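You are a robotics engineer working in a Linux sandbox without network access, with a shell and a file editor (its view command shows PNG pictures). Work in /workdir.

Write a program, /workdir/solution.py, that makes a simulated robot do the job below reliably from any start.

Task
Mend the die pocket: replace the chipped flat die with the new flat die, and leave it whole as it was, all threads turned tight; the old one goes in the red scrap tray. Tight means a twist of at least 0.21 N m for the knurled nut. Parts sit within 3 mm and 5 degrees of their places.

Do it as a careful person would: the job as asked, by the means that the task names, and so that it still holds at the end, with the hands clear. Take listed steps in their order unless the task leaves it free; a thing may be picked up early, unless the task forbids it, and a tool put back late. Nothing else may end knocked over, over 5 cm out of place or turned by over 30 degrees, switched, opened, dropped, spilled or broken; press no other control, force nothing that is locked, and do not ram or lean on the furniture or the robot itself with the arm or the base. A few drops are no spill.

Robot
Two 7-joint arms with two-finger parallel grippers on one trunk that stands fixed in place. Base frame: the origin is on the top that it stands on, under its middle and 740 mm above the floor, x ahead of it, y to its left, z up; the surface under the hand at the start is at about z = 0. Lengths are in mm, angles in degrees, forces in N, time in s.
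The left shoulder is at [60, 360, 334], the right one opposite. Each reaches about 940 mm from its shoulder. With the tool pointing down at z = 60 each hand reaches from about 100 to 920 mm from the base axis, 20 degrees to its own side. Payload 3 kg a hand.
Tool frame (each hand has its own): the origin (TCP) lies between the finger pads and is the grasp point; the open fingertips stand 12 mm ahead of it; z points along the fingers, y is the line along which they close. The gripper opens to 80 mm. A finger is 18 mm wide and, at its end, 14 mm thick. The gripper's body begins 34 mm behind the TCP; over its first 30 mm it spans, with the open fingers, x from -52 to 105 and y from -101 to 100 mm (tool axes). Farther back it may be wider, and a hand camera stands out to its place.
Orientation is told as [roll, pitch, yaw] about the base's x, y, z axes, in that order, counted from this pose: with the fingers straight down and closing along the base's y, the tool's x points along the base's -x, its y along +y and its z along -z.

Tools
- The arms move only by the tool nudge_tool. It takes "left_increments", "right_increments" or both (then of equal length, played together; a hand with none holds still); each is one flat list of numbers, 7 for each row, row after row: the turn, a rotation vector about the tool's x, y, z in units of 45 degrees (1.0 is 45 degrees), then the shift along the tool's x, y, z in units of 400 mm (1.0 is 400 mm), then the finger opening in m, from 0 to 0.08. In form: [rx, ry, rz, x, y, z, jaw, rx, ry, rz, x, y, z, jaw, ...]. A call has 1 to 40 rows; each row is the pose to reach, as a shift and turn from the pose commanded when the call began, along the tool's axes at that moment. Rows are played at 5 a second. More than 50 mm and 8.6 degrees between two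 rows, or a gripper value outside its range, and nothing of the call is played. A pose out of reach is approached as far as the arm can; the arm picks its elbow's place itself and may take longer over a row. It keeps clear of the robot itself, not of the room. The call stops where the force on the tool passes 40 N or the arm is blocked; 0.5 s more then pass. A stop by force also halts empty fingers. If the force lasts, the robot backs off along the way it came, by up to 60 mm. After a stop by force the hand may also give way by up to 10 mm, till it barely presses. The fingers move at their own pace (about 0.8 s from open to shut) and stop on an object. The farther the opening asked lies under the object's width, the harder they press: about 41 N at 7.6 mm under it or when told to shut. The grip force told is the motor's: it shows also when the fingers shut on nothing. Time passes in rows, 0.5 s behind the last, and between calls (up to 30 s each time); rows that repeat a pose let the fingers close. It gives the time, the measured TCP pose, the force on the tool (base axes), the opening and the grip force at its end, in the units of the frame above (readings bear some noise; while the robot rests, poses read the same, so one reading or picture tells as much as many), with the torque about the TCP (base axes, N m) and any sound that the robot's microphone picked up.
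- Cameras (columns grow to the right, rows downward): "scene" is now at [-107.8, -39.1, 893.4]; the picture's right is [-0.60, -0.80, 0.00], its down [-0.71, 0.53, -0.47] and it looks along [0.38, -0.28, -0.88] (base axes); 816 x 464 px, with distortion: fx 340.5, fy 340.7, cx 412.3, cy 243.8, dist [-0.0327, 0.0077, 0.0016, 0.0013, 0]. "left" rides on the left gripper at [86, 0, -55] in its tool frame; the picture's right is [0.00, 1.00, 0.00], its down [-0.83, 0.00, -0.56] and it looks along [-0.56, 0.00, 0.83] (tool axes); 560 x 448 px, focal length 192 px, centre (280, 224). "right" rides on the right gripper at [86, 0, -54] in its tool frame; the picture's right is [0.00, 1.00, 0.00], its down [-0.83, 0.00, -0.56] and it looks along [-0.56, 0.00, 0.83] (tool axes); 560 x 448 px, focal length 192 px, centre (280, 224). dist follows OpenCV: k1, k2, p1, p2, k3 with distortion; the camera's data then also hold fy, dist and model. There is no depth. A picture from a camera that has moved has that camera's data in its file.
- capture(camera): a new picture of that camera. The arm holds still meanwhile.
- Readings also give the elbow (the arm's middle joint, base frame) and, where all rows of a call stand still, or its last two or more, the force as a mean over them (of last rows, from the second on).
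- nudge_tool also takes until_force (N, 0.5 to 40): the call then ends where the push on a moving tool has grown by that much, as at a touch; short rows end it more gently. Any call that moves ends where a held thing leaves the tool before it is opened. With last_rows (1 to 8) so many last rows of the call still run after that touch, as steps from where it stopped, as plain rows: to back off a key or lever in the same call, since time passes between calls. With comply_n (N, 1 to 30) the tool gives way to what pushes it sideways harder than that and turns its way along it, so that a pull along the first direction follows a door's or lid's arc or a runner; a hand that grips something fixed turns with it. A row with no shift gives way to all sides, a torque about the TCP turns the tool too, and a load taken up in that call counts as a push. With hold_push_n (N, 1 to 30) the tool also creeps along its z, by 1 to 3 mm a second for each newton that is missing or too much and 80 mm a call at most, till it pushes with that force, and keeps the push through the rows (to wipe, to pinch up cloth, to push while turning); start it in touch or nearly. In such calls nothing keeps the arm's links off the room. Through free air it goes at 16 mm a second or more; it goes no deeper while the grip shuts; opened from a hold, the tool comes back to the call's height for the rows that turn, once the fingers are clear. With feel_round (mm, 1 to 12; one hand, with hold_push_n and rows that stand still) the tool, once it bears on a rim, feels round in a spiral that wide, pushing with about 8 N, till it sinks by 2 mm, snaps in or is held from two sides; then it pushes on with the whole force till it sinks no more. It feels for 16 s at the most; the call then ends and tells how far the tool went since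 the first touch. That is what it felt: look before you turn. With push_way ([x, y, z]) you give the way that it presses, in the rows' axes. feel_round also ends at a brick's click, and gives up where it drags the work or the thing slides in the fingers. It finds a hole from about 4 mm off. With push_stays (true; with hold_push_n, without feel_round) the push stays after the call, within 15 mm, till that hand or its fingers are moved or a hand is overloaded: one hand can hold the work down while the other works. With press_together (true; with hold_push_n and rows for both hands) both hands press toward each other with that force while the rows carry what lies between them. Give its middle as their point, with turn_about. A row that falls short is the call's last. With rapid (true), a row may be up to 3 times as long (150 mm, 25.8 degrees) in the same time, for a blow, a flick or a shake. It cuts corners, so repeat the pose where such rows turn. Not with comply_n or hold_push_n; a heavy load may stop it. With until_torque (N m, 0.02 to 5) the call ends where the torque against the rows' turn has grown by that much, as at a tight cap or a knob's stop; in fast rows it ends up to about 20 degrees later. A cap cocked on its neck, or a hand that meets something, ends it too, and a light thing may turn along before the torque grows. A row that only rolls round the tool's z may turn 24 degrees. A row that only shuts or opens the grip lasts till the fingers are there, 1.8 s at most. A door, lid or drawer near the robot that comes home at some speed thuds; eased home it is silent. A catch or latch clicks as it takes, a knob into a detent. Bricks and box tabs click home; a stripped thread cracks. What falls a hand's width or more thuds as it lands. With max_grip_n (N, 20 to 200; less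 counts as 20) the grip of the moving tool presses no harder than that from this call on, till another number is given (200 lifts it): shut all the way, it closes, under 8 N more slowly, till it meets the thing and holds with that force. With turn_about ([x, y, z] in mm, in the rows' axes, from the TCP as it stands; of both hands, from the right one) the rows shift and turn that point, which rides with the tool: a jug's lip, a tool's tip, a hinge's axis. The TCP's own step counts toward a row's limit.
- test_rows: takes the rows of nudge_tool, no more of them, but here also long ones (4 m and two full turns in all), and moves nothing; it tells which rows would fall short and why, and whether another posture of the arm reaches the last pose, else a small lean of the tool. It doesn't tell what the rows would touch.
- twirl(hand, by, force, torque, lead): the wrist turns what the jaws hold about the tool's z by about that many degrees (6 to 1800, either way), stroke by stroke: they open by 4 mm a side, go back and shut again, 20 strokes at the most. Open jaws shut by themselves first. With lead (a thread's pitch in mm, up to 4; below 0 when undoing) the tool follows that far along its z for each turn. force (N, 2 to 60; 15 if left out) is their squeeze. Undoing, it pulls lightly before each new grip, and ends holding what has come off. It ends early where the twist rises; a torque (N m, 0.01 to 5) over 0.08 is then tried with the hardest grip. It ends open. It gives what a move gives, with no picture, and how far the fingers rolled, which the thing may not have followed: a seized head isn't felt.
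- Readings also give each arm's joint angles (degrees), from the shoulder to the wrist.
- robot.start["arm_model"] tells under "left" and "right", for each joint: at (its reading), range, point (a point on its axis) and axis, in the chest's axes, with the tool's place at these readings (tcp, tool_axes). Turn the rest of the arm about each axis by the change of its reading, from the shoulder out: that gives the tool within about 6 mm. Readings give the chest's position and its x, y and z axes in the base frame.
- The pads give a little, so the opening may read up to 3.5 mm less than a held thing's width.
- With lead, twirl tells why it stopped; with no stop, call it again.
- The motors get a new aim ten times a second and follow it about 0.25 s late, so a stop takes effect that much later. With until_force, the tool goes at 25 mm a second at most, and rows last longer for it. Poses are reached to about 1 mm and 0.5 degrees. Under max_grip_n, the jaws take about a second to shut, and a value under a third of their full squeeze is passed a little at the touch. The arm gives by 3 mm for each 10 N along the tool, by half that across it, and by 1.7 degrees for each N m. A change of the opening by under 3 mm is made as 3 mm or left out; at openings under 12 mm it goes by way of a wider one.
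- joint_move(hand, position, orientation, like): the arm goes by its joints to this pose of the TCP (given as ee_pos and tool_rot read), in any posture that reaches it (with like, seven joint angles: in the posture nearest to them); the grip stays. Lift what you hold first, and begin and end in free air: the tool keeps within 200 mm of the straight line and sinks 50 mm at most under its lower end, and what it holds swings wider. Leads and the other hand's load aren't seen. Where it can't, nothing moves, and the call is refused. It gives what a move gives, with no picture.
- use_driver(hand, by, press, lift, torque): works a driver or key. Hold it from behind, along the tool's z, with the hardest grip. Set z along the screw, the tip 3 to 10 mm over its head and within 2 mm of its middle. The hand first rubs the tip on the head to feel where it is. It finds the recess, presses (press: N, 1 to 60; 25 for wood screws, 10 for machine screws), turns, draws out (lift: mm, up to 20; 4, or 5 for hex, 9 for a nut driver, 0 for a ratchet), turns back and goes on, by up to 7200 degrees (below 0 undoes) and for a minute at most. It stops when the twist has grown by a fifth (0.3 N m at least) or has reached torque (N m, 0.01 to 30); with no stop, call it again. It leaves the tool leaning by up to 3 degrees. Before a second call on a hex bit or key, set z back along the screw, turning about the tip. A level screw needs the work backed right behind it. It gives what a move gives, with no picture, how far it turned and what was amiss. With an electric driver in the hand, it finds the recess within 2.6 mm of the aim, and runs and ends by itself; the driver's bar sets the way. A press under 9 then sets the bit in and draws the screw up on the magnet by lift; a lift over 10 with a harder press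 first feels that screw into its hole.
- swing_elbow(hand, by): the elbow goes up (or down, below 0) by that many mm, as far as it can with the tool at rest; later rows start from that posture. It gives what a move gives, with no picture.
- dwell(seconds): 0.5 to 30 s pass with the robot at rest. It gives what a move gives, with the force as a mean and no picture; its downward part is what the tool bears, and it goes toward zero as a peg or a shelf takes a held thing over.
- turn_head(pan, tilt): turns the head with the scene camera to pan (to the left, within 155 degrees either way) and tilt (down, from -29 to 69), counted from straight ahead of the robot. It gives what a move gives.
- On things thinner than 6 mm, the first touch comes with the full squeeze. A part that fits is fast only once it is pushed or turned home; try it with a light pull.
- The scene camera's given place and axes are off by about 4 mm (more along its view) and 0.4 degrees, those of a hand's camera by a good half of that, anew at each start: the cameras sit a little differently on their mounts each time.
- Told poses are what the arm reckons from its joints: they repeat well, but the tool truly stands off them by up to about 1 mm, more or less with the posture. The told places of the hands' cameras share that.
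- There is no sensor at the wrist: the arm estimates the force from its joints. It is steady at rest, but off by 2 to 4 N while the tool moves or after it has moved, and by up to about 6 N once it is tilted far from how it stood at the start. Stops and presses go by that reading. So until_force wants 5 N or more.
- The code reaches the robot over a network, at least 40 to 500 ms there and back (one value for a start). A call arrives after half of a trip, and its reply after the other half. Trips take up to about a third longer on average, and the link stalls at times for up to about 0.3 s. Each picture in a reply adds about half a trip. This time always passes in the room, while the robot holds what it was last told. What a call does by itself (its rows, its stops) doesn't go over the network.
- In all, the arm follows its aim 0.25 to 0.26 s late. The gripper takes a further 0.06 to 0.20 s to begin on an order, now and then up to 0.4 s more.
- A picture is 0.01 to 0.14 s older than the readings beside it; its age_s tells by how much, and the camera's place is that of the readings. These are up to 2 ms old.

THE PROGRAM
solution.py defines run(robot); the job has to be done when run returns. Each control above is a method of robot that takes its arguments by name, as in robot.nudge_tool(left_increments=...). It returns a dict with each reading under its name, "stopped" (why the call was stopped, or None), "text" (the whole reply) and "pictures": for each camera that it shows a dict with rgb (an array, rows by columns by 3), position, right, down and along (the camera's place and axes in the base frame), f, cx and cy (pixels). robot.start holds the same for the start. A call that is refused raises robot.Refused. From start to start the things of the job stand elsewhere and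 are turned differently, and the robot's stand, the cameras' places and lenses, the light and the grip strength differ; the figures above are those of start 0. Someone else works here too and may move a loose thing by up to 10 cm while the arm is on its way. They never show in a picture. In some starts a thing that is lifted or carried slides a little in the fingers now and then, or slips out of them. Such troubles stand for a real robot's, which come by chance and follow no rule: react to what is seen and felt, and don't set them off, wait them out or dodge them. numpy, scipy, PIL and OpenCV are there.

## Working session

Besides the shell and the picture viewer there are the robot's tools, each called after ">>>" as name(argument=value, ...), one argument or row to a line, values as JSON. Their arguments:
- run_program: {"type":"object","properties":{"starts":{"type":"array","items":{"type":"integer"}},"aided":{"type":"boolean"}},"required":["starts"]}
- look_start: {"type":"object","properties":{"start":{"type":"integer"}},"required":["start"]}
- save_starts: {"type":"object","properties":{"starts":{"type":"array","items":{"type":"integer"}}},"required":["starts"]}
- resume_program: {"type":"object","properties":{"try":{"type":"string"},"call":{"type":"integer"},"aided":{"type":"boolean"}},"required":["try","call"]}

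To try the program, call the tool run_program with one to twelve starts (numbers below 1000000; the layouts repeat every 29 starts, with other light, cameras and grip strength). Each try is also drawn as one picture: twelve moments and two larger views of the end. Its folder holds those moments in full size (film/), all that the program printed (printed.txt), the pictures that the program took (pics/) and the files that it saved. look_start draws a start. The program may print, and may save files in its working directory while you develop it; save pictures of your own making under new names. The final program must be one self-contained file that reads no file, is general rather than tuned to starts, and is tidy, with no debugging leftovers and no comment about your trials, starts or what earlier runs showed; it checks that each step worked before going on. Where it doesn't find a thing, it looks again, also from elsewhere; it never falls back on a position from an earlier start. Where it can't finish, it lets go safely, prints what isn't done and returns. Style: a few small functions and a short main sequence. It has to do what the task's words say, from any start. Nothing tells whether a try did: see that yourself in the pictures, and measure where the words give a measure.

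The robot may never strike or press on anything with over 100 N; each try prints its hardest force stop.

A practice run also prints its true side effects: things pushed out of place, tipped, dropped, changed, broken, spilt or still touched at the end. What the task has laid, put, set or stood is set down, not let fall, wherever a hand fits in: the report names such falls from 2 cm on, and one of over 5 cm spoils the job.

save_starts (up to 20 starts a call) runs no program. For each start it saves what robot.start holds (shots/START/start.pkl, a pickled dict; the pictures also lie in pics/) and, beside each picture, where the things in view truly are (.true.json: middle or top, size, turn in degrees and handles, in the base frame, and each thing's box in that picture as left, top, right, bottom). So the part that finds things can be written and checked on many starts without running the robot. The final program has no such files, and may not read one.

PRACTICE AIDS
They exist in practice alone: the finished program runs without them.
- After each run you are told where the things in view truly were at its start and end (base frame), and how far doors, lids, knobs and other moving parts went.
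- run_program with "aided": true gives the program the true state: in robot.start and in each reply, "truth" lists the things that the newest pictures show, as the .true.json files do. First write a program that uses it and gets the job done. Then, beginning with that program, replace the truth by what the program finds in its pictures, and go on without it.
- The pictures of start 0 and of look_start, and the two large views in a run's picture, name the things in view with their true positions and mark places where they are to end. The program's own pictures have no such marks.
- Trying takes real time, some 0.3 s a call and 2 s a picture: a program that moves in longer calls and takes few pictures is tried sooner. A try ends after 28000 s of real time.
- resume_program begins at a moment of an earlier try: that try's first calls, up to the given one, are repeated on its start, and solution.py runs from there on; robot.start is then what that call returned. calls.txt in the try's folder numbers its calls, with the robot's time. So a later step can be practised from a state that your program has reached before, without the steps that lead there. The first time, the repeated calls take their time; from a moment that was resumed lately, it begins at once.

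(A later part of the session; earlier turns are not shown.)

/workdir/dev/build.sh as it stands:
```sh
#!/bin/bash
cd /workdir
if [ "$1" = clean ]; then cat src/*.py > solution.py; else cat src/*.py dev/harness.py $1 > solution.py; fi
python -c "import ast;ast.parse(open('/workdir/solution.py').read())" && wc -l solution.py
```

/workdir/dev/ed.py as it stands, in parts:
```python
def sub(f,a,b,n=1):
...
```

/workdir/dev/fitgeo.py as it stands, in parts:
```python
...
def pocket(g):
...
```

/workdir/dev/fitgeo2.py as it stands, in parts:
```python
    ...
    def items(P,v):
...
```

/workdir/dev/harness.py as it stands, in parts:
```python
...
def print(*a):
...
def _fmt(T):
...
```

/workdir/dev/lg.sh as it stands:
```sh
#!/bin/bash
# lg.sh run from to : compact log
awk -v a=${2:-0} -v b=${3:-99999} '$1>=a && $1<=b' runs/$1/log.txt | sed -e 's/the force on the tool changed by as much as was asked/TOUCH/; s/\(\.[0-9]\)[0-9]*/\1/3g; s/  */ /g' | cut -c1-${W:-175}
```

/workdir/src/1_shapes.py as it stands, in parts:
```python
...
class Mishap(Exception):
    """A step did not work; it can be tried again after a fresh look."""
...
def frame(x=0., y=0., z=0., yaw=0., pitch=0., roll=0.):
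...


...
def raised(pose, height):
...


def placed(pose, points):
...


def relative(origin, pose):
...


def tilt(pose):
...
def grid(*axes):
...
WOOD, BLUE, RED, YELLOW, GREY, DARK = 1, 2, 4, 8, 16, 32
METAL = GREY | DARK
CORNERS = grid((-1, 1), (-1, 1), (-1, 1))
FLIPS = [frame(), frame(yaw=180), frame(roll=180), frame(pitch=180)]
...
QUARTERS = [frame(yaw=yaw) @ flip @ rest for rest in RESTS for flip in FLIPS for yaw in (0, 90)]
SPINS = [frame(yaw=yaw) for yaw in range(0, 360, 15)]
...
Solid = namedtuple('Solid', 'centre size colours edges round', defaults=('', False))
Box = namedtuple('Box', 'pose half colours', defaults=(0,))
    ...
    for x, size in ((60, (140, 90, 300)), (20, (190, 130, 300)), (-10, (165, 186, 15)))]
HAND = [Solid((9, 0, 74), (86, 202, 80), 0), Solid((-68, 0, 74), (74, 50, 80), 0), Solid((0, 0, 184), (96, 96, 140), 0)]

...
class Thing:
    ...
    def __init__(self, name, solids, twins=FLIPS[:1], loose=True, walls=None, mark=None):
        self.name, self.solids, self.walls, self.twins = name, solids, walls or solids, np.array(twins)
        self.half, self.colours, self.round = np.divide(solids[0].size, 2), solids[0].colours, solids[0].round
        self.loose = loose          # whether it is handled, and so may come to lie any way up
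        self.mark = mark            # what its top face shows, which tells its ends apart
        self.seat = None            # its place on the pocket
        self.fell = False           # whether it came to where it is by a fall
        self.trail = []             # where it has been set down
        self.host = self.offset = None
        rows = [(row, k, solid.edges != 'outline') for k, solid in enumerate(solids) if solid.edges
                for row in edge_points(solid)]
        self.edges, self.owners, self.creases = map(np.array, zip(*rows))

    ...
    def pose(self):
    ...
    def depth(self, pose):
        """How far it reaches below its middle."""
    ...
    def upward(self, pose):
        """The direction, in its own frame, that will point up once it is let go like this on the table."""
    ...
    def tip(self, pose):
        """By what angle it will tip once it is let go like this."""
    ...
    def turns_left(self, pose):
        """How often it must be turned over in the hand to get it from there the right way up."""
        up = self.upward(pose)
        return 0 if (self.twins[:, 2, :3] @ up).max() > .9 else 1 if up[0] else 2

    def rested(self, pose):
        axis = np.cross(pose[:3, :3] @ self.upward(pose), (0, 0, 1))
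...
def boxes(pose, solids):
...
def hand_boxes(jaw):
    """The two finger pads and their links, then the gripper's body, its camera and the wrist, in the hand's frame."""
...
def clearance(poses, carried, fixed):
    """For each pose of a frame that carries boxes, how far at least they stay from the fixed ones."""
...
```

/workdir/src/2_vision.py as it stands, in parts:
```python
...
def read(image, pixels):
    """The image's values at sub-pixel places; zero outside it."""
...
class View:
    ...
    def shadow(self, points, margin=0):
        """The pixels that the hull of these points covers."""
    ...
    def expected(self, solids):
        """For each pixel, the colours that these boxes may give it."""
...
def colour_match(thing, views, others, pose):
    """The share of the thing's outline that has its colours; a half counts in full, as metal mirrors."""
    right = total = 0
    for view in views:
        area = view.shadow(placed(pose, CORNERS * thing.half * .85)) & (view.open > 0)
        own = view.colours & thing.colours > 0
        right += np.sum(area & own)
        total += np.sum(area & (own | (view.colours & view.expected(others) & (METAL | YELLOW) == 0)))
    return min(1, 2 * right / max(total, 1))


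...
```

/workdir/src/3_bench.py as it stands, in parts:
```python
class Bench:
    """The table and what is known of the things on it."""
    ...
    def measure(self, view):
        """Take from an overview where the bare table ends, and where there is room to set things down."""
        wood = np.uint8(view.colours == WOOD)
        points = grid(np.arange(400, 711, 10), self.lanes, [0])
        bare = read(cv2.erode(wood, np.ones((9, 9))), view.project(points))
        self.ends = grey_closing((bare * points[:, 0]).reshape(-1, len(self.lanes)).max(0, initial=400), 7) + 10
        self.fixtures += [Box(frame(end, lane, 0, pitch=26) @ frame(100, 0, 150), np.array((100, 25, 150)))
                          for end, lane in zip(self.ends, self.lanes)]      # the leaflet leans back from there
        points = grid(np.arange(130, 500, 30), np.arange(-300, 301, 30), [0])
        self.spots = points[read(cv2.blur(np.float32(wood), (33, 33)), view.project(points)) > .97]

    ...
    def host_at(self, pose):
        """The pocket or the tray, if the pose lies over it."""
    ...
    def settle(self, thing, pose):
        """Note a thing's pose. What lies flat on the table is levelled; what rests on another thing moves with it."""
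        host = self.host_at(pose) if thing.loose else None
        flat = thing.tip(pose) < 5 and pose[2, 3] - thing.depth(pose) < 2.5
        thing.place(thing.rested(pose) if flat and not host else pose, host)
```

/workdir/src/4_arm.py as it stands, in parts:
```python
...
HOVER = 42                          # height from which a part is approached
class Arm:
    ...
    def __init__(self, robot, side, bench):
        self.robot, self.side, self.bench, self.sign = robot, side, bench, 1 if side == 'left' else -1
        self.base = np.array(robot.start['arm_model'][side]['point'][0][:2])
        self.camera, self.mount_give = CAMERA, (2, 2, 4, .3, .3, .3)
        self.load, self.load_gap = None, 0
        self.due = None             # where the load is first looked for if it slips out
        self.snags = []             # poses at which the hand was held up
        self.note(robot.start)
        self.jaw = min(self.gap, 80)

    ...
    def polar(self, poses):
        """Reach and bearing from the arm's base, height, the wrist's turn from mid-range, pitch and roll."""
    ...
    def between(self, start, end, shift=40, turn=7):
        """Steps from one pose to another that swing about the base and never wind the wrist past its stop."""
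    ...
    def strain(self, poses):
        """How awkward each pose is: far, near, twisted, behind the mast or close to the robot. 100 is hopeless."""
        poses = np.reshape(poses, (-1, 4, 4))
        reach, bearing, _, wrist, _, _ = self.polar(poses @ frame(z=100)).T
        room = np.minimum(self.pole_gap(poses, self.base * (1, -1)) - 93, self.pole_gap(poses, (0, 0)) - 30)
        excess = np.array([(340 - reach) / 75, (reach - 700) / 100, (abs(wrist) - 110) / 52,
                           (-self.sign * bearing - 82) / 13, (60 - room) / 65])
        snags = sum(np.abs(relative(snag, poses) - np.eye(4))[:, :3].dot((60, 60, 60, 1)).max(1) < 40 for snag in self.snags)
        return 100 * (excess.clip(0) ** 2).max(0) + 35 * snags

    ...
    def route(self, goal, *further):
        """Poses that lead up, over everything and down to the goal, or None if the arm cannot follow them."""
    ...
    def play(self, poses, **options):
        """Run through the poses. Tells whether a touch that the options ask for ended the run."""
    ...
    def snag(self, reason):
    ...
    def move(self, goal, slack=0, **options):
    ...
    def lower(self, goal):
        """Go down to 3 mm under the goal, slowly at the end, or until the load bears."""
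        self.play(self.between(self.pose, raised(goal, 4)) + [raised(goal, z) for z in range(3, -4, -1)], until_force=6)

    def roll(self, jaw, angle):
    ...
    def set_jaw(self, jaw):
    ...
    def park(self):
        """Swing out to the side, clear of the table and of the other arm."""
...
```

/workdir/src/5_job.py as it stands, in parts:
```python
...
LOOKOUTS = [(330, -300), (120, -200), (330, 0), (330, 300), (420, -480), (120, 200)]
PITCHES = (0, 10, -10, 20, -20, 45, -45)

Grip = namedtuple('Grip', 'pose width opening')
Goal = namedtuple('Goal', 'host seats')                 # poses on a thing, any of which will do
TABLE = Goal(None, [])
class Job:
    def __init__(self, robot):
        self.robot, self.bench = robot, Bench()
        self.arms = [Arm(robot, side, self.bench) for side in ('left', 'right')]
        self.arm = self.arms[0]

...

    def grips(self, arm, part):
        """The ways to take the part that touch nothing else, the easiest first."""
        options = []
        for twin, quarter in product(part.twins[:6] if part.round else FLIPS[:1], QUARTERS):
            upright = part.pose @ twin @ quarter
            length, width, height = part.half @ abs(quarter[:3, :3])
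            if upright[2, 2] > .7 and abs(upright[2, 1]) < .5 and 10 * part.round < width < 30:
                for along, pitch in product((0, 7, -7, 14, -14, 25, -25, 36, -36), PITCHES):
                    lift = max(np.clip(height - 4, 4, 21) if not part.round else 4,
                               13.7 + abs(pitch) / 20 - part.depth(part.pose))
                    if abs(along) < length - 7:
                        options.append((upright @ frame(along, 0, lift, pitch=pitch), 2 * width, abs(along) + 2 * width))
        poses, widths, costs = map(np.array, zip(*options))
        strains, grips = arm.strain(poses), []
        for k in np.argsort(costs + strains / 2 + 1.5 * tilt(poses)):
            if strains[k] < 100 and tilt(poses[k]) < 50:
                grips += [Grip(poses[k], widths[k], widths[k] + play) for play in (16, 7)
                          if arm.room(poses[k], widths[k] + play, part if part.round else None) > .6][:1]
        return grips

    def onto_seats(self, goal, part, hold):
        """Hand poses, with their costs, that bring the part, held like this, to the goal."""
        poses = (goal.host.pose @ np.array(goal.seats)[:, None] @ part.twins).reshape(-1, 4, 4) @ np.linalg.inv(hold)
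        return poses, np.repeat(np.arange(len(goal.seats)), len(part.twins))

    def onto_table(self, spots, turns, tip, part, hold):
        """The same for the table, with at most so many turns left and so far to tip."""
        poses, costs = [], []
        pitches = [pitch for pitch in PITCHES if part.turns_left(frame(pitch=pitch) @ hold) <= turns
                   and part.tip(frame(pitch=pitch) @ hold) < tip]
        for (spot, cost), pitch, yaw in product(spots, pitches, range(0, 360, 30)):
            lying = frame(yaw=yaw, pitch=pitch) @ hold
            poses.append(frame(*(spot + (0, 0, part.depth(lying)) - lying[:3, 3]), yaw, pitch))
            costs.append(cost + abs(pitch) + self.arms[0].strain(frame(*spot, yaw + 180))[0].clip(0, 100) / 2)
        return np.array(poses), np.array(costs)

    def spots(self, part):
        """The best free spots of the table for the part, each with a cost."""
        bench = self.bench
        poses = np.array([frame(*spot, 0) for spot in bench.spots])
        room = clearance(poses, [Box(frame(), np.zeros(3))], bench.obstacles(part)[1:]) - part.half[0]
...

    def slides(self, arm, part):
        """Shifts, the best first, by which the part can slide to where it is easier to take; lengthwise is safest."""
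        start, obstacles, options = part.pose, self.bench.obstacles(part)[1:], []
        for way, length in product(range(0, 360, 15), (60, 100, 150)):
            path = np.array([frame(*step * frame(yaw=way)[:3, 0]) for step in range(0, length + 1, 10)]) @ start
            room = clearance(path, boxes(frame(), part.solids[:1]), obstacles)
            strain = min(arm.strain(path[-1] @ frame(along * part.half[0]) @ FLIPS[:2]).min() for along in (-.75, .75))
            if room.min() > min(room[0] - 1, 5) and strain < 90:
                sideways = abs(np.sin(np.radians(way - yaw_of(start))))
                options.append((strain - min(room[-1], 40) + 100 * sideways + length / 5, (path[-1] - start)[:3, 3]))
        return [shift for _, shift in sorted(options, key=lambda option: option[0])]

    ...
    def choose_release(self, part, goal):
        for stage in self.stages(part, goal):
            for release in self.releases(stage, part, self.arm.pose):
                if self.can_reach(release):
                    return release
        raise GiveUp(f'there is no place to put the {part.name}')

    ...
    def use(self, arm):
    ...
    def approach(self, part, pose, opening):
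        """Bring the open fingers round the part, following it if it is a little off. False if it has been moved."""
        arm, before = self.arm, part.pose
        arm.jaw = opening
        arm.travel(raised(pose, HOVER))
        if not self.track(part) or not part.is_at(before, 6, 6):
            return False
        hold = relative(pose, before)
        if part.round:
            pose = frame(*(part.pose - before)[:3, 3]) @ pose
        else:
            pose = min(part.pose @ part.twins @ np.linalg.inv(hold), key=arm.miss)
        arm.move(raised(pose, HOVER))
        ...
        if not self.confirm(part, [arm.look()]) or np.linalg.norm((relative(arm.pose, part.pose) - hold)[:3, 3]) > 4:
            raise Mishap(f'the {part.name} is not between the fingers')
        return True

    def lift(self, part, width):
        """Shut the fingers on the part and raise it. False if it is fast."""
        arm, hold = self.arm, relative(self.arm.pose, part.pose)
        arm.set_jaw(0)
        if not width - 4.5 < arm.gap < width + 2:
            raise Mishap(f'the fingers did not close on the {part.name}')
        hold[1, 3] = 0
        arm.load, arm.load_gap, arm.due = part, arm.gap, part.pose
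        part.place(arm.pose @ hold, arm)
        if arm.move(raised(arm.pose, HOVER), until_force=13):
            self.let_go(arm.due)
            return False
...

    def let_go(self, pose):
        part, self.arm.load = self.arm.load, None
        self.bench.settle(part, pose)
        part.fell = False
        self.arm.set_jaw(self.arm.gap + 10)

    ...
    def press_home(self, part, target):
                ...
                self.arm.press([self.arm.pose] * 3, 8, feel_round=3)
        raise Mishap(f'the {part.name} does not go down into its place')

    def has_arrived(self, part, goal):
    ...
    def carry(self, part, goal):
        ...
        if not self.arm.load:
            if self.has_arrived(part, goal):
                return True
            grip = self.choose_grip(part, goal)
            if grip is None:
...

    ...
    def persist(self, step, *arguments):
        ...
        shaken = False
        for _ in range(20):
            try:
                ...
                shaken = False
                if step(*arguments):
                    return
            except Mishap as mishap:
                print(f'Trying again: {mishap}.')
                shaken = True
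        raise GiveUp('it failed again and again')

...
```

```bash
cd /workdir; dev/lg.sh 032_start63 226 253 | cut -c1-260; dev/lg.sh 032_start63 558 584 | cut -c1-220
```

```text
 226 449 fit clamp views [35] q 1.00 (370.2 180.7 6.0 | -150.6 0.0 -0.0) moved [0.2 0.7 0. ] ERR [ 0.2 -0.3 0. ] yaw -0.6 tilt 0 
 226 449 CHOOSE_GRIP chipped die scrap tray
 228 449 APPROACH chipped die (334.9 -89.3 46.0 | 131.6 0.0 0.0) 36.0
 230 454 move r 2 [368.6, 179.5, 125.1] [0.1, 0.6, 29.8] F [-0.3, -0.2, 0.0] Mz -0.1 gap 35.8 0.1 
 231 458 move r 15 [335.9, -88.6, 125.1] [-0.5, 0.0, 131.9] F [1.2, 0.9, 0.0] Mz -0.0 gap 35.8 0.0 
 232 461 move r 1 {'until_force': 10} [334.4, -90.1, 87.4] [0.5, 0.2, 131.3] F [-0.5, 0.4, 1.6] Mz 0.0 gap 35.8 0.2 
 233 461 fit die pocket views [36] q 0.71 (330.0 -94.8 8.0 | 131.9 0.0 -0.0) moved [ 0.2 -1. 0. ] ERR [-0. -1.8 -0. ] yaw -0.1 tilt 0 
 233 461 fit chipped die views [36] q 0.78 (334.5 -90.5 33.0 | 132.4 0.0 0.0) moved [-0.5 -0.3 0. ] ERR [ 0.5 -1.5 -0. ] yaw 0.4 tilt 0 
 234 463 move r 1 [334.6, -90.0, 88.5] [0.1, -0.2, 132.2] F [-0.7, 0.3, 0.4] Mz -0.1 gap 35.8 0.1 
 235 465 move r 2 {'until_force': 10} [334.7, -90.2, 45.8] [-0.2, 0.2, 132.8] F [0.6, -0.9, 2.3] Mz 0.1 gap 35.8 0.1 
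 236 465 fit chipped die views [37] q 0.79 (334.7 -90.2 33.0 | 133.0 0.0 0.0) moved [0.2 0.2 0. ] ERR [ 0.7 -1.2 -0. ] yaw 1.0 tilt 0 
 237 465 LIFT chipped die 20.0
 238 469 move r 2 [334.9, -90.1, 45.9] [-0.2, 0.2, 132.6] F [1.8, 0.4, 2.5] Mz -0.0 gap 19.9 37.9 
 239 472 move r 2 {'until_force': 13} [334.1, -91.2, 88.3] [-0.1, 0.2, 132.7] F [0.2, 0.7, -5.7] Mz -0.0 gap 19.9 38.3 
 240 472 fit chipped die views [39] q 0.69 (332.9 -90.3 74.5 | 132.7 -0.8 -0.0) moved [-1.2 0.9 -1. ] ERR [-1.1 -0.3 -0.5] yaw -0.3 tilt 0 hold (1.5 0.3 -13.8 | 0.0 -1.0 0.1)
 240 472 PUT chipped die scrap tray
 243 475 move r 1 [334.2, -90.6, 125.1] [-0.2, 0.1, 132.7] F [0.2, -0.2, -5.9] Mz -0.1 gap 19.9 38.1 
 244 478 move r 12 [311.7, 299.9, 124.3] [-0.2, 0.1, -179.9] F [0.5, -1.1, -3.3] Mz -0.1 gap 19.9 38.3 
 245 481 move r 2 {'until_force': 10} [311.7, 300.1, 74.5] [0.3, 0.0, -180.0] F [0.0, -0.6, -1.9] Mz 0.1 gap 19.9 37.5 
 246 481 fit chipped die views [40] q 0.83 (311.2 300.0 61.4 | -179.8 -0.6 0.4) moved [1. 0.3 0.8] ERR [ 0.2 -1. 0.4] yaw 0.2 tilt 0 hold (0.5 0.0 -13.1 | 0.2 -0.6 0.1)
 247 484 move r 1 [310.0, 300.2, 72.8] [-0.2, -0.5, 179.6] F [-0.3, -0.5, -2.3] Mz 0.1 gap 19.9 37.5 
 248 488 move r 8 {'until_force': 6} [310.4, 300.1, 30.7] [0.0, -0.1, 179.9] F [-1.7, 0.1, -0.2] Mz -0.0 gap 19.9 38.4 stopped in row 8 (right hand): TOUCH; the commanded pose
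 249 489 move r 2 [310.6, 300.1, 30.7] [0.0, -0.6, 179.9] F [-1.6, 0.0, 1.9] Mz 0.1 gap 29.9 0.0 
 250 490 move r 2 [310.1, 299.6, 73.2] [0.0, -0.5, 179.9] F [0.0, -0.8, -0.2] Mz -0.0 gap 29.9 0.0 
 251 490 fit chipped die views [41] q 0.80 (309.3 299.8 17.0 | 179.9 0.0 0.0) moved [-0.7 -0.2 0. ] ERR [-0.7 -1.2 0. ] yaw -0.1 tilt 0 
 251 490 CHOOSE_GRIP chipped die scrap tray
 253 490 APPROACH chipped die (309.3 299.8 30.0 | 179.9 10.0 -0.0) 36.0
 558 955 fit chipped die views [106] q 0.74 (307.5 299.9 19.4 | -179.4 1.8 -0.1) moved [-2.5 -0.1 -3.7] ERR [ 0.5 -1.1 2.4] yaw 0.6 tilt 0 
 558 955 CHOOSE_GRIP chipped die scrap tray
 560 955 APPROACH chipped die (307.5 299.9 30.0 | -179.4 10.0 -0.0) 36.0
 562 960 move r 2 [307.7, 299.7, 124.8] [-0.2, -2.2, -179.8] F [-0.6, 0.2, -0.1] Mz -0.3 gap 35.9 0.2 
 563 961 move r 2 [307.9, 300.4, 125.0] [-0.2, 9.9, -179.7] F [-0.1, 0.1, 0.9] Mz 0.0 gap 35.9 0.1 
 564 964 move r 2 {'until_force': 10} [306.6, 299.7, 71.7] [0.2, 9.9, -179.2] F [1.7, 0.2, 2.8] Mz 0.2 gap 35.9 0.0 
 565 964 fit chipped die views [107] q 0.80 (306.8 300.2 17.0 | -179.6 0.0 -0.0) moved [-0.7 0.3 0. ] ERR [-0.2 -0.8 0. ] yaw 0.4 tilt 0 
 566 966 move r 1 [306.9, 299.6, 72.0] [0.2, 9.9, -179.2] F [1.7, 0.3, 2.8] Mz 0.2 gap 35.9 0.0 
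 567 969 move r 2 {'until_force': 10} [307.2, 300.7, 30.8] [0.1, 10.2, -179.7] F [0.6, 0.2, 2.1] Mz -0.1 gap 35.9 0.0 
 568 969 fit chipped die views [108] q 0.70 (306.6 300.6 17.0 | -179.6 0.0 -0.0) moved [-0.2 0.3 0. ] ERR [-0.4 -0.4 0. ] yaw 0.4 tilt 0 
 568 969 LIFT chipped die 20.0
 569 971 move r 2 [307.2, 300.3, 29.6] [-0.3, 10.2, -179.8] F [-0.2, -1.2, 2.9] Mz 0.1 gap 19.9 38.0 
 570 974 move r 2 {'until_force': 13} [307.2, 301.0, 72.5] [-0.3, 10.2, -179.7] F [-1.3, 0.0, -3.8] Mz -0.3 gap 19.9 37.7 
 571 974 fit chipped die views [109] q 0.88 (306.7 301.1 58.5 | -179.5 -0.0 -0.3) moved [ 0.2 0.1 -0.2] ERR [-0.3 0.1 -1.5] yaw 0.5 tilt 0 hold (3.0 -0.1 -13.7 | 0.1 -10.2 -0.
 571 974 PUT chipped die scrap tray
 574 977 move r 2 [307.8, 300.6, 124.3] [-0.3, 10.2, -179.8] F [0.7, 1.0, -2.9] Mz 0.0 gap 19.9 38.2 
 575 982 move r 16 [133.3, -86.2, 126.0] [0.0, 10.4, 75.0] F [1.0, 1.7, -3.8] Mz -0.1 gap 19.9 37.5 
 576 985 move r 2 {'until_force': 10} [107.7, -116.4, 77.0] [0.0, 10.1, 79.7] F [0.2, 1.1, -5.3] Mz -0.1 gap 19.9 38.3 
 577 985 fit chipped die views [110] q 0.84 (107.9 -116.3 64.8 | 79.8 -1.1 -0.0) moved [-0. -0.4 1.9] ERR [ 0.9 -0.3 -1.2] yaw -0.2 tilt 0 hold (2.3 -0.1 -11.9 | 0.1 -11.2 -0.
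 577 985 fit scrap tray views [110] q 0.73 (114.7 -132.4 13.0 | 102.9 0.0 0.0) moved [2.7 1.6 0. ] ERR [ 0.7 -0.4 0. ] yaw 177.9 tilt 0 
 578 987 move r 1 [109.7, -114.7, 75.9] [-0.2, 11.1, 77.7] F [-0.1, 0.0, -5.2] Mz -0.0 gap 19.9 37.8 
 579 991 move r 8 {'until_force': 6} [110.5, -115.3, 33.1] [-0.1, 11.1, 77.8] F [0.6, -0.7, -4.4] Mz -0.1 gap 19.9 38.2 stopped in row 8 (right hand): TOUCH; the commanded pos
 580 993 move r 2 [110.5, -115.3, 33.1] [-0.1, 11.1, 77.8] F [0.7, -0.7, 0.1] Mz 0.1 gap 29.9 0.1 
 581 995 move r 2 [111.3, -114.5, 74.2] [0.0, 11.4, 77.8] F [0.0, 0.7, -1.3] Mz -0.3 gap 29.9 0.1 
 582 995 fit scrap tray views [111] q 0.66 (115.7 -133.1 13.0 | 103.1 0.0 0.0) moved [ 0.9 -0.7 0. ] ERR [ 1.7 -1.1 0. ] yaw 178.1 tilt 0 
 582 995 fit chipped die views [111] q 0.68 (111.1 -116.5 21.0 | 78.1 0.0 0.0) moved [-0.4 -0.9 0. ] ERR [ 1.1 -2.5 0. ] yaw 0.1 tilt 0 
 582 995 CHOOSE_GRIP new die die pocket
 584 995 APPROACH new die (263.4 74.3 30.0 | 101.5 0.0 0.0) 36.0
```

```bash
cd /workdir; cp -r src /tmp/src_bak2; cat > dev/p_pitch.py <<'EOF'

def _run(robot):
    job = Job(robot); arm, r = job.arms
    r.park()
    arm.jaw = 28
    place = (440, 330)
    arm.move(frame(*place, 200, 0))
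    robot.capture(camera='left')
    for pitch in (-25, -35, -45, -60, 45, 55, 65):
        yaw = 0 if pitch < 0 else 0
        arm.move(frame(*place, 130, yaw, pitch))
        z = next(z for z in np.arange(130, 0, -.5) if clearance(frame(*place, z, yaw, pitch), hand_boxes(28), job.bench.fixtures[:1]) < 0)
        arm.move(frame(*place, z + 6, yaw, pitch), until_force=6)
        hit = arm.play([frame(*place, h, yaw, pitch) for h in np.arange(z + 5, max(z - 34, 9), -1.)], until_force=6)
        print('pitch', pitch, 'model', z, 'touch', hit, _fmt(arm.pose))
        arm.move(frame(*place, 130, yaw, pitch))
EOF
dev/build.sh dev/p_pitch.py; python - <<'EOF'
import json,glob
for s in (0,3,22):
    f=sorted(glob.glob(f'/workdir/shots/{s}/pics/*scene*.true.json'))
    for x in f[:1]:
        d=json.load(open(x)); print(s,[(t['name'],t.get('centre')) for t in (d if isinstance(d,list) else d['things']) if t['name'] in('die pocket','scrap tray','flat die')])
EOF
```

```text
1276 solution.py
0 [('die pocket', [224.0, -115.0, 37.0]), ('flat die', [226.0, -327.0, 17.0]), ('scrap tray', [400.0, 80.0, 15.0])]
3 [('die pocket', [356.0, -151.0, 37.0]), ('flat die', [150.0, -94.0, 17.0]), ('scrap tray', [350.0, 130.0, 15.0])]
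22 [('die pocket', [215.0, -186.0, 37.0]), ('flat die', [324.0, -475.0, 17.0]), ('scrap tray', [400.0, 80.0, 15.0])]
```

```bash
cd /workdir; sed -i 's/yaw = 0 if pitch < 0 else 0/yaw = 0 if pitch < 0 else 180/; s/place = (440, 330)/place = (500, 360)/; s/(440, 330)/(500, 360)/' dev/p_pitch.py; dev/build.sh dev/p_pitch.py
```

```text
1276 solution.py
```

>>> run_program(
  starts=[0],
  aided=true,
)

```text
start 0: the program ran to its end; ended at 21 s after 11 calls; force stops 0; side effects: none; picture: runs/033_start0/film.png
truly, at the start (base frame, mm): die pocket middle [224.0, -115.0, 37.0], turned -142.0 degrees; flat die middle [226.0, -327.0, 17.0], turned -12.0 degrees; die clamp middle [260.0, -108.0, 56.0], turned -142.0 degrees; die clamp middle [208.0, -149.0, 56.0], turned -142.0 degrees; knurled nut middle [259.0, -107.0, 70.0], turned -142.0 degrees; knurled nut middle [208.0, -148.0, 70.0], turned -142.0 degrees; chipped flat die middle [220.0, -110.0, 33.0], turned -142.0 degrees; red scrap tray top [400.0, 80.0, 4.0], turned -90.0 degrees; leaflet middle [642.0, -68.0, 133.0], turned -95.0 degrees; job card middle [660.0, 270.0, 0.0], turned -103.0 degrees; scrap tray middle [400.0, 80.0, 15.0], turned -90.0 degrees
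truly, at the end (base frame, mm): die pocket middle [224.0, -115.0, 37.0], turned -142.0 degrees; flat die middle [226.0, -327.0, 17.0], turned -12.0 degrees; die clamp middle [260.0, -108.0, 56.0], turned -142.0 degrees; die clamp middle [208.0, -149.0, 56.0], turned -142.0 degrees; knurled nut middle [259.0, -107.0, 70.0], turned -142.0 degrees; knurled nut middle [208.0, -148.0, 70.0], turned -142.0 degrees; chipped flat die middle [220.0, -110.0, 33.0], turned -142.0 degrees; red scrap tray top [400.0, 80.0, 4.0], turned -90.0 degrees; job card middle [660.0, 270.0, 0.0], turned -103.0 degrees; scrap tray middle [400.0, 80.0, 15.0], turned -90.0 degrees; leaflet middle [642.0, -68.0, 133.0], turned -95.0 degrees
[8] pitch -25 model 14.5 touch True (499.1 359.6 15.0 | -0.1 -24.7 0.0)
Traceback (most recent call last):
  File "solution.py", line 1257, in run
    try: _run(_Robot(robot))
         ~~~~^^^^^^^^^^^^^^^
  File "solution.py", line 1273, in _run
    arm.move(frame(*place, z + 6, yaw, pitch), until_force=6)
    ~~~~~~~~^^^^^^^^^^^^^^^^^^^^^^^^^^^^^^^^^^^^^^^^^^^^^^^^^
  File "solution.py", line 653, in move
    return self.play(poses, **options)
           ~~~~~~~~~^^^^^^^^^^^^^^^^^^
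  File "solution.py", line 636, in play
    raise self.snag(stop or 'the hand does not get there')
<run_path>.Mishap: the hand does not get there

calls 11 views 0 tests 1 clock 21 wall 7 cpu 1
```

```bash
cd /workdir; cut -c1-330 runs/033_start0/log.txt | head -14
```

```text
   2     2    move r 4  [489.4, -458.8, 399.7] [0.0, -0.1, 0.1] F [0.4, -0.3, 0.2] Mz -0.09 gap 80.0 0.0 
   3     6    move r 17  [59.7, -840.3, 400.9] [0.2, 0.0, -90.2] F [0.9, -0.4, 0.9] Mz -0.03 gap 80.0 0.0 
   4     8    move l 10  [499.9, 359.5, 200.8] [-0.2, 0.0, 0.1] F [-0.5, 1.3, -0.3] Mz 0.0 gap 27.9 0.1 
   6    10    move l 4  [500.7, 360.6, 129.9] [0.3, -25.1, -0.3] F [0.5, 0.0, 0.6] Mz -0.06 gap 27.9 0.1 
   7    15    move l 3 {'until_force': 6} [499.3, 359.9, 19.7] [0.0, -24.8, -0.1] F [0.2, 0.4, 1.1] Mz 0.12 gap 27.9 0.0 
   8    17    move l 11 {'until_force': 6} [499.1, 359.6, 15.0] [0.0, -24.7, -0.1] F [2.6, 0.0, -0.2] Mz 0.03 gap 27.9 0.1 stopped in row 9 (left hand): the force on the tool changed by as much as was asked; the commanded pose now lies on the row's line, as far along as the tool got
   8    17 PRINT pitch -25 model 14.5 touch True (499.1 359.6 15.0 | -0.1 -24.7 0.0)
   9    19    move l 3  [499.4, 359.9, 130.3] [0.0, -25.5, 0.3] F [0.7, 0.3, 0.8] Mz -0.01 gap 27.9 0.0 
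  10    20    move l 2  [500.1, 360.3, 130.2] [-0.2, -34.8, 0.2] F [1.9, 0.3, 0.5] Mz 0.0 gap 27.9 0.0 
  11    21    move l 3 {'until_force': 6} [500.8, 360.5, 118.5] [0.2, -34.4, -0.1] F [0.8, 0.5, -0.1] Mz 0.06 gap 27.9 0.2  left hand out of reach, approached as far as the arm can: row 1 (row 1: joint 6 at its end (1 is at the shoulder); short by 19.0 mm and 0.0 degrees)
  11    21 Traceback (most recent call last):
  File "solution.py", line 1257, in run
    try: _run(_Robot(robot))
         ~~~~^^^^^^^^^^^^^^^
```

```bash
cd /workdir; python - <<'EOF'
import pickle,numpy as np
np.set_printoptions(suppress=True,precision=2,linewidth=200)
s=pickle.load(open('shots/0/start.pkl','rb'))
m=s['arm_model']['left']
for k,v in m.items(): print(k,np.array(v))
EOF
cat runs/0[23]*/log.txt | grep "test:" | sed 's/.*test: //' | grep -o "joint [0-9] at its end\|robot's body\|other arm\|too far[a-z ]*\|stretched[a-z ]*\|itself" | sort | uniq -c; cat runs/032*/log.txt | grep "test:" | sed 's/.*test: //' | cut -c1-170| shuf -n 8 --random-source=solution.py
```

```text
at [ 23.13  12.88   4.25 104.39  -0.95  62.76  27.91]
range [[-164.  164.]
 [ -99.   99.]
 [-164.  164.]
 [   6.  174.]
 [-164.  164.]
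 [ -33.  179.]
 [-209.  119.]]
point [[ 60.  360.    0. ]
 [ 60.  360.    0. ]
 [124.8 332.3 308.1]
 [196.1 295.2 289.7]
 [532.4 119.9 187.4]
 [532.4 119.9 187.4]
 [610.2  78.8  80.4]]
axis [[ 0.    0.   -1.  ]
 [ 0.39  0.92  0.  ]
 [-0.2   0.09 -0.97]
 [ 0.46  0.89 -0.02]
 [-0.79  0.41  0.46]
 [ 0.47  0.89 -0.  ]
 [ 0.    0.    1.  ]]
slides [False False False False False False False]
tcp [610.1  78.7 -19.6]
tool_axes [[-1. -0.  0.]
 [-0.  1. -0.]
 [-0. -0. -1.]]
     37 joint 1 at its end
      6 joint 4 at its end
      9 joint 6 at its end
    725 other arm
    823 robot's body
left hand would fall short: row 10, 11 (row 10: the arm would meet the other arm; short by 33.0 mm and 2.0 degrees; another posture of the arm reaches the last pose)
left hand would fall short: row 3, 4 (row 3: the arm would meet the robot's body; short by 17.0 mm and 1.0 degrees; no clear posture reaches the last pose from here; it d
right hand would fall short: row 4, 5, 6, 7 (row 4: the arm would meet the other arm; short by 57.0 mm and 45.0 degrees; another posture of the arm reaches the last pose)
left hand would fall short: row 4, 5 (row 4: the arm would meet the other arm; short by 10.0 mm and 2.0 degrees; another posture of the arm reaches the last pose)
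right hand would fall short: row 2, 3, 4 (row 2: the arm would meet the other arm; short by 120.0 mm and 16.0 degrees; another posture of the arm reaches the last pose)
left hand would fall short: row 2, 3, 4 (row 2: the arm would meet the other arm; short by 79.0 mm and 14.0 degrees; another posture of the arm reaches the last pose)
left hand would fall short: row 2, 3, 4 (row 2: the arm would meet the other arm; short by 79.0 mm and 10.0 degrees; another posture of the arm reaches the last pose)
left hand would fall short: row 6, 7, 8 (row 6: the arm would meet the other arm; short by 80.0 mm and 4.0 degrees; another posture of the arm reaches the last pose)
```

```bash
cd /workdir; python - <<'EOF'
import numpy as np
U=np.hypot(316,82.5); F=np.hypot(384,82.5); au=np.degrees(np.arctan2(82.5,316)); af=np.degrees(np.arctan2(82.5,384))
def ik(r,z,lean):   # lean>0: fingers point outward
    a=np.radians(lean); up=np.array([-np.sin(a),np.cos(a)]); out=np.array([np.cos(a),np.sin(a)])
    W=np.array([r,z-334])+207*up-88*out; d=np.linalg.norm(W)
    if d>U+F: return None
    inner=np.degrees(np.arccos((U*U+F*F-d*d)/(2*U*F))); j4=180-inner+au+af
    j2=np.degrees(np.arctan2(W[0],W[1]))-np.degrees(np.arccos((U*U+d*d-F*F)/(2*U*d)))-au
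    return j2,j4,180-j2-j4-lean
print(ik(618,314,0))
for z in (15,60,125):
  for lean in (-45,-30,-20,0,10,20,30,45):
    ok=[r for r in range(100,1000,5) if (j:=ik(r,z,lean)) and j[1]<174 and j[2]>-33 and j[0]<99]
    print(z,lean,min(ok),max(ok),np.round(ik(min(ok),z,lean)))
EOF
```

```text
(np.float64(12.884788678321184), np.float64(104.3904189588093), np.float64(62.72479236286952))
15 -45 100 625 [ 16. 174.  36.]
15 -30 165 685 [ 11. 174.  25.]
15 -20 205 725 [ 11. 174.  16.]
15 0 270 795 [ 16. 174. -10.]
15 10 295 830 [ 22. 173. -25.]
15 20 375 855 [ 29. 164. -32.]
15 30 500 875 [ 37. 146. -33.]
15 45 100 885 [-253.  166.  222.]
60 -45 120 630 [  2. 174.  49.]
60 -30 180 690 [ -2. 174.  38.]
60 -20 220 725 [ -2. 174.  28.]
60 0 290 800 [  3. 174.   3.]
60 10 320 835 [  8. 174. -12.]
60 20 340 860 [ 15. 173. -29.]
60 30 455 885 [ 26. 157. -33.]
60 45 100 900 [-255.  173.  217.]
125 -45 130 635 [-15. 174.  67.]
125 -30 185 690 [-19. 174.  55.]
125 -20 225 730 [-20. 174.  46.]
125 0 305 805 [-14. 173.  21.]
125 10 335 840 [-10. 174.   6.]
125 20 365 870 [ -3. 173. -10.]
125 30 380 895 [  5. 174. -29.]
125 45 600 915 [ 30. 138. -33.]<stdin>:7: RuntimeWarning: invalid value encountered in arccos
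<stdin>:8: RuntimeWarning: invalid value encountered in arccos
```

```bash
cd /workdir; sed -i 's/yaw = 0 if pitch < 0 else 180/yaw = -90 if pitch < 0 else 60/; s/place = (500, 360)/place = (540, 300)/; s/arm.move(frame(\*place, 200, 0))/arm.move(frame(*place, 200, -90))/; s/(-25, -35, -45, -60, 45, 55, 65)/(-35, -45, -60, 45, 55, 65)/' dev/p_pitch.py; dev/build.sh dev/p_pitch.py
```

```text
1276 solution.py
```

>>> run_program(
  starts=[0],
  aided=true,
)

```text
start 0: the program ran to its end; ended at 83 s after 30 calls; force stops 0; side effects: none; picture: runs/034_start0/film.png
truly, at the start (base frame, mm): die pocket middle [224.0, -115.0, 37.0], turned -142.0 degrees; flat die middle [226.0, -327.0, 17.0], turned -12.0 degrees; die clamp middle [260.0, -108.0, 56.0], turned -142.0 degrees; die clamp middle [208.0, -149.0, 56.0], turned -142.0 degrees; knurled nut middle [259.0, -107.0, 70.0], turned -142.0 degrees; knurled nut middle [208.0, -148.0, 70.0], turned -142.0 degrees; chipped flat die middle [220.0, -110.0, 33.0], turned -142.0 degrees; red scrap tray top [400.0, 80.0, 4.0], turned -90.0 degrees; leaflet middle [642.0, -68.0, 133.0], turned -95.0 degrees; job card middle [660.0, 270.0, 0.0], turned -103.0 degrees; scrap tray middle [400.0, 80.0, 15.0], turned -90.0 degrees
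truly, at the end (base frame, mm): die pocket middle [224.0, -115.0, 37.0], turned -142.0 degrees; flat die middle [226.0, -327.0, 17.0], turned -12.0 degrees; die clamp middle [260.0, -108.0, 56.0], turned -142.0 degrees; die clamp middle [208.0, -149.0, 56.0], turned -142.0 degrees; knurled nut middle [259.0, -107.0, 70.0], turned -142.0 degrees; knurled nut middle [208.0, -148.0, 70.0], turned -142.0 degrees; chipped flat die middle [220.0, -110.0, 33.0], turned -142.0 degrees; red scrap tray top [400.0, 80.0, 4.0], turned -90.0 degrees; job card middle [660.0, 270.0, 0.0], turned -103.0 degrees; scrap tray middle [400.0, 80.0, 15.0], turned -90.0 degrees; leaflet middle [642.0, -68.0, 133.0], turned -95.0 degrees
[8] pitch -35 model 32.0 touch True (541.2 300.2 15.5 | -89.8 -35.0 -0.6)
[12] pitch -45 model 50.0 touch True (540.0 300.0 32.0 | -89.7 -44.5 0.0)
[16] pitch -60 model 73.5 touch True (539.8 299.4 58.3 | -89.8 -59.2 0.1)
[21] pitch 45 model 14.5 touch True (540.1 300.1 15.1 | 60.0 45.0 0.0)
[25] pitch 55 model 23.0 touch True (540.5 299.7 16.6 | 59.5 54.9 -0.5)
[29] pitch 65 model 32.5 touch True (540.0 300.3 27.8 | 60.4 64.8 0.1)
calls 30 views 0 tests 1 clock 83 wall 22 cpu 2
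```

```bash
cd /workdir; cat dev/ed.py; python - <<'EOF'
import sys; sys.path.insert(0,'dev')
from ed import sub
sub(1,'''HAND = [Solid((9, 0, 74), (86, 202, 80), 0), Solid((-68, 0, 74), (74, 50, 80), 0), Solid((0, 0, 184), (96, 96, 140), 0)]''',
'''HAND = [Solid((5, 0, 40), (78, 202, 12), 0), Solid((9, 0, 80), (86, 202, 70), 0),       # the gripper's body
        Solid((-53, 0, 44), (44, 50, 20), 0), Solid((-68, 0, 84), (74, 50, 60), 0),     # its camera
        Solid((0, 0, 184), (96, 96, 140), 0)]                                           # the wrist''')
sub(1,'''        up = self.upward(pose)
        return 0 if (self.twins[:, 2, :3] @ up).max() > .9 else 1 if up[0] else 2
''','''        up = self.upward(pose)
        span = abs(np.cross(up, (0, 0, 1))) @ self.half     # the jaws close along the axis of the turn
        return 0 if (self.twins[:, 2, :3] @ up).max() > .9 else 1 if 0 < span < 30 else 2
''')
sub(1,'''        self.trail = []             # where it has been set down
''','''        self.trail = []             # where it has been set down on the way to its goal
''')
sub(2,'''    """The share of the thing's outline that has its colours; a half counts in full, as metal mirrors."""
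    right = total = 0
    for view in views:
        area = view.shadow(placed(pose, CORNERS * thing.half * .85)) & (view.open > 0)
        own = view.colours & thing.colours > 0
        right += np.sum(area & own)
        total += np.sum(area & (own | (view.colours & view.expected(others) & (METAL | YELLOW) == 0)))
    return min(1, 2 * right / max(total, 1))
''','''    """The share of the thing's outline that has its colours. As metal mirrors, a half is enough and sides count less."""
    corners, right, wrong = placed(pose, CORNERS * thing.half * .85), 0, 0
    for view in views:
        area, top = (view.shadow(points) * view.open for points in (corners, corners[corners[:, 2].argsort()[4:]]))
        own = view.colours & thing.colours > 0
        right += area[own].sum()
        wrong += (.2 * area + .8 * top)[~own & (view.colours & view.expected(others) & (METAL | YELLOW) == 0)].sum()
    return min(1, 2 * right / max(right + wrong, 1))
''')
sub(3,'''        points = grid(np.arange(130, 500, 30), np.arange(-300, 301, 30), [0])''','''        points = grid(np.arange(130, 560, 30), np.arange(-480, 481, 30), [0])''')
sub(3,'''        """Note a thing's pose. What lies flat on the table is levelled; what rests on another thing moves with it."""
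        host = self.host_at(pose) if thing.loose else None
        flat = thing.tip(pose) < 5 and pose[2, 3] - thing.depth(pose) < 2.5
        thing.place(thing.rested(pose) if flat and not host else pose, host)
''','''        """Note a thing's pose. What has nothing to lean on is levelled; what rests on another thing moves with it."""
        host = self.host_at(pose) if thing.loose else None
        alone = clearance(pose, boxes(frame(), thing.solids[:1]), self.obstacles(thing)[1:]) > 3
        flat = thing.tip(pose) < (32 if alone else 5) and pose[2, 3] - thing.depth(pose) < (8 if alone else 2.5)
        thing.place(thing.rested(pose) if flat and not host else pose, host)
''')
sub(4,'''        self.snags = []             # poses at which the hand was held up
''','''        self.balked = False         # whether the load would not go into its place as it is held
        self.snags = []             # poses at which the hand was held up
''')
sub(4,'''        reach, bearing, _, wrist, _, _ = self.polar(poses @ frame(z=100)).T
''','''        reach, bearing, _, wrist, _, _ = self.polar(poses @ frame(z=170)).T
        far = np.maximum(reach, self.polar(poses)[:, 0] - 50)
''')
sub(4,'''(reach - 700) / 100''','''(far - 700) / 100''')
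sub(4,'''        """Go down to 3 mm under the goal, slowly at the end, or until the load bears."""
        self.play(self.between(self.pose, raised(goal, 4)) + [raised(goal, z) for z in range(3, -4, -1)], until_force=6)
''','''        """Go down a little past the goal, slowly at the end, or until the load bears. The fingers keep off the table."""
        past = np.clip(clearance(goal, hand_boxes(self.gap), self.bench.fixtures[:1])[0] - 1, 0, 3)
        self.play(self.between(self.pose, raised(goal, 4)) + [raised(goal, z) for z in np.linspace(3, -past, 7)], until_force=6)
''')
s=open('src/5_job.py').read()
a=s.index('    def grips(self'); b=s.index('    def slides(self')
s=s[:a]+'''    def grips(self, arm, part):
        """The ways to take the part that touch nothing else."""
        up, options = part.pose[2, :3], []
        spins = np.degrees(np.arctan2(up[1], up[0])) + np.arange(0, 90, 15) if part.round else [0]
        for spin, quarter in product(spins, QUARTERS):
            upright = part.pose @ frame(yaw=spin) @ quarter
            length, width, height = part.half @ abs(quarter[:3, :3])
            if upright[2, 2] > .7 and abs(upright[2, 1]) < .5 and 10 * part.round < width < 30:
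                for along, pitch in product((0, 4, -4, 8, -8, 15, -15, 25, -25, 36, -36), PITCHES):
                    lift = max(np.clip(height - 4, 4, 21) if not part.round else 4,
                               13.7 + abs(pitch) / 13 - part.depth(part.pose))
                    if abs(along) <= max(length - 7, 4):
                        options.append((upright @ frame(along, 0, lift, pitch=pitch), 2 * width, abs(along) + 2 * width))
        poses, widths, costs = map(np.array, zip(*options))
        strains, helper = arm.strain(poses), arm is not self.arms[0]
        costs += strains / 2 + 1.5 * tilt(poses) + 1000 * helper
        costs += self.random.uniform(0, 40 * max(len(part.trail) - 2, 0), len(costs))      # to get out of a rut
        awkward = (strains > 75) | (helper and part.host is self.bench.pocket)
        for k in np.flatnonzero((strains < 100) & (tilt(poses) < 58)):
            for opening in widths[k] + (16, 7):
                if arm.room(poses[k], opening, part if part.round else None) > .6:
                    yield Grip(costs[k], awkward[k], arm, poses[k], widths[k], opening)
                    break

    def onto_seats(self, goal, arm, part, hold):
        """Hand poses, with their costs, that bring the part, held like this, to the goal."""
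        if arm.balked or goal.host is self.bench.pocket and arm is not self.arms[0]:
            return [], []
        poses = (goal.host.pose @ np.array(goal.seats)[:, None] @ part.twins).reshape(-1, 4, 4) @ np.linalg.inv(hold)
        return poses, np.repeat(np.arange(len(goal.seats)), len(part.twins))

    def onto_table(self, spots, turns, tip, arm, part, hold):
        """The same for the table, with at most so many turns left and so far to tip."""
        poses, costs = [], []
        for pitch in PITCHES:
            lying = frame(pitch=pitch) @ hold
            if part.turns_left(lying) <= turns and part.tip(lying) < tip:
                poses += list(spots[arm][0] @ frame(*((0, 0, part.depth(lying)) - lying[:3, 3]), pitch=pitch))
                costs += list(spots[arm][1] + abs(pitch) + 3 * part.tip(lying))
        return np.array(poses), np.array(costs)

    def spots(self, arm, part, goal):
        """Free places on the table, each at all turns, with costs. They suit this arm and the one that goes on."""
        bench, taker = self.bench, self.arms[0]
        if goal.host is bench.tray:
            taker = min(self.arms, key=lambda arm: max(arm.strain(bench.tray.pose @ FLIPS[:2]).min(), 60))
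        poses = np.array([frame(*spot) for spot in bench.spots])[:, None] @ SPINS[::2]
        own, later = (each.strain(poses).clip(0, 200).reshape(-1, 4, 3) for each in (arm, taker))
        room = clearance(poses[:, 0], [Box(frame(), np.zeros(3))], bench.obstacles(part)[1:]) - part.half[0]
        distance = np.linalg.norm(bench.spots - bench.pocket.pose[:3, 3], axis=1)
        costs = 2 * (60 - room).clip(0) + (200 - distance).clip(0) + distance / 10 + 1000 * (room < 30)
        costs += 2 * later.mean((1, 2)) + own.min((1, 2)) + (130 - room).clip(0) * (part.turns_left(part.pose) > 0)
        costs += sum(40 * (np.linalg.norm(bench.spots - used, axis=1) < 70) for used in part.trail)
        best = np.argsort(costs)[:8]
        return poses[best].reshape(-1, 4, 4), (costs[best, None] + np.tile(later[best].max(1), 4) / 2).ravel()

    def stages(self, part, goal):
        """Where to take a part, by preference: to the goal, or to the table, as near the right way up as can be."""
        spots = {arm: self.spots(arm, part, goal) for arm in self.arms}
        return ([Stage(partial(self.onto_seats, goal), strain) for strain in (50, 88) if goal.host] +
                [Stage(partial(self.onto_table, spots, *limits), 70) for limits in ((0, 8), (0, 28), (1, 8), (2, 8))])

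    def releases(self, stage, arm, part, grip, leeway=0):
        """The best hand poses at which the part, taken with the hand at grip, can be let go at this stage."""
        hold = relative(grip, part.pose)
        poses, costs = stage.poses(arm, part, hold)
        if not len(poses):
            return []
        strains, width = arm.strain(poses), 2 * (part.half[0] if part.round else part.half @ abs(hold[1, :3]))
        costs = costs + strains + abs(arm.polar(poses)[:, 3] - arm.polar(grip)[3]) / 20
        fine = (strains < stage.strain + leeway) & (tilt(poses) < 58 + leeway / 4)
        for obstacles in (self.bench.fixtures[:1], self.bench.obstacles(part)):     # the table alone is quick to test
            if fine.any():
                fine[fine] = clearance(poses[fine], hand_boxes(width + 8), obstacles) > .5 - leeway / 30
        return list(poses[fine][costs[fine].argsort()[:5]])

    def can_reach(self, pose):
        return self.arm.route(raised(pose, HOVER), pose) is not None

    def choose_grip(self, part, goal):
        """A grip from which the part can be taken on, if there is one. The other arm helps if need be."""
        grips = sorted((grip for arm in self.arms for grip in self.grips(arm, part)), key=lambda grip: grip.cost)
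        refused = set()
        for awkward, stage, (k, grip) in product((False, True), self.stages(part, goal), enumerate(grips)):
            if grip.awkward == awkward and k not in refused and (releases := self.releases(stage, grip.arm, part, grip.pose)):
                self.use(grip.arm)
                if not self.can_reach(grip.pose):
                    refused.add(k)
                elif any(map(self.can_reach, releases)):
                    return grip
        return None

'''+s[b:]
open('src/5_job.py','w').write(s)
sub(5,'''PITCHES = (0, 10, -10, 20, -20, 45, -45)

Grip = namedtuple('Grip', 'pose width opening')
''','''PITCHES = (0, 10, -10, 20, -20, 35, -35, 45, -45, 55)

Grip = namedtuple('Grip', 'cost awkward arm pose width opening')
Stage = namedtuple('Stage', 'poses strain')             # what gives its hand poses, and how awkward they may be
''')
sub(5,'''        self.robot, self.bench = robot, Bench()
''','''        self.robot, self.bench, self.random = robot, Bench(), np.random.default_rng(0)
''')
sub(5,'''            for release in self.releases(stage, part, self.arm.pose):''','''            for release in self.releases(stage, self.arm, part, self.arm.pose, leeway=20):''')
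sub(5,'''            raise Mishap(f'the {part.name} is not between the fingers')''','''            raise arm.snag(f'the {part.name} is not between the fingers')''')
sub(5,'''            raise Mishap(f'the fingers did not close on the {part.name}')''','''            raise arm.snag(f'the fingers did not close on the {part.name}')''')
sub(5,'''        arm, hold = self.arm, relative(self.arm.pose, part.pose)
        arm.set_jaw(0)''','''        arm, start, hold = self.arm, self.arm.pose, relative(self.arm.pose, part.pose)
        arm.set_jaw(0)''')
sub(5,'''        arm.load, arm.load_gap, arm.due = part, arm.gap, part.pose
        part.place(arm.pose @ hold, arm)
        if arm.move(raised(arm.pose, HOVER), until_force=13):
            self.let_go(arm.due)''','''        arm.load, arm.load_gap, arm.due, arm.balked = part, arm.gap, part.pose, False
        part.place(arm.pose @ hold, arm)
        if arm.move(raised(arm.pose, HOVER), until_force=13 if part.round else 22):
            arm.move(start, 3)
            self.let_go(arm.due)''')
sub(5,'''        part, self.arm.load = self.arm.load, None
        self.bench.settle(part, pose)
''','''        part, self.arm.load, self.arm.balked = self.arm.load, None, False
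        self.bench.settle(part, pose)
''')
sub(5,'''        raise Mishap(f'the {part.name} does not go down into its place')''','''        self.arm.balked = True
        raise Mishap(f'the {part.name} does not go down into its place')''')
sub(5,'''            if self.has_arrived(part, goal):
                return True''','''            if self.has_arrived(part, goal):
                part.trail.clear()
                return True''')
sub(5,'''        for _ in range(20):''','''        for _ in range(30):''')
sub(5,'''                if step(*arguments):
                    return
''','''                if step(*arguments):
                    for arm in self.arms:
                        arm.snags.clear()
                    return
''')
EOF
grep -n "balked" src/*.py
```

```text
def sub(f,a,b,n=1):
    f='/workdir/src/'+{1:'1_shapes',2:'2_vision',3:'3_bench',4:'4_arm',5:'5_job'}[f]+'.py'
    s=open(f).read(); assert s.count(a)>=1,(f,a); open(f,'w').write(s.replace(a,b) if n==0 else s.replace(a,b,n))
src/4_arm.py:19:        self.balked = False         # whether the load would not go into its place as it is held
src/5_job.py:148:        if arm.balked or goal.host is self.bench.pocket and arm is not self.arms[0]:
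src/5_job.py:294:        arm.load, arm.load_gap, arm.due, arm.balked = part, arm.gap, part.pose, False
src/5_job.py:304:        part, self.arm.load, self.arm.balked = self.arm.load, None, False
src/5_job.py:340:        self.arm.balked = True
```

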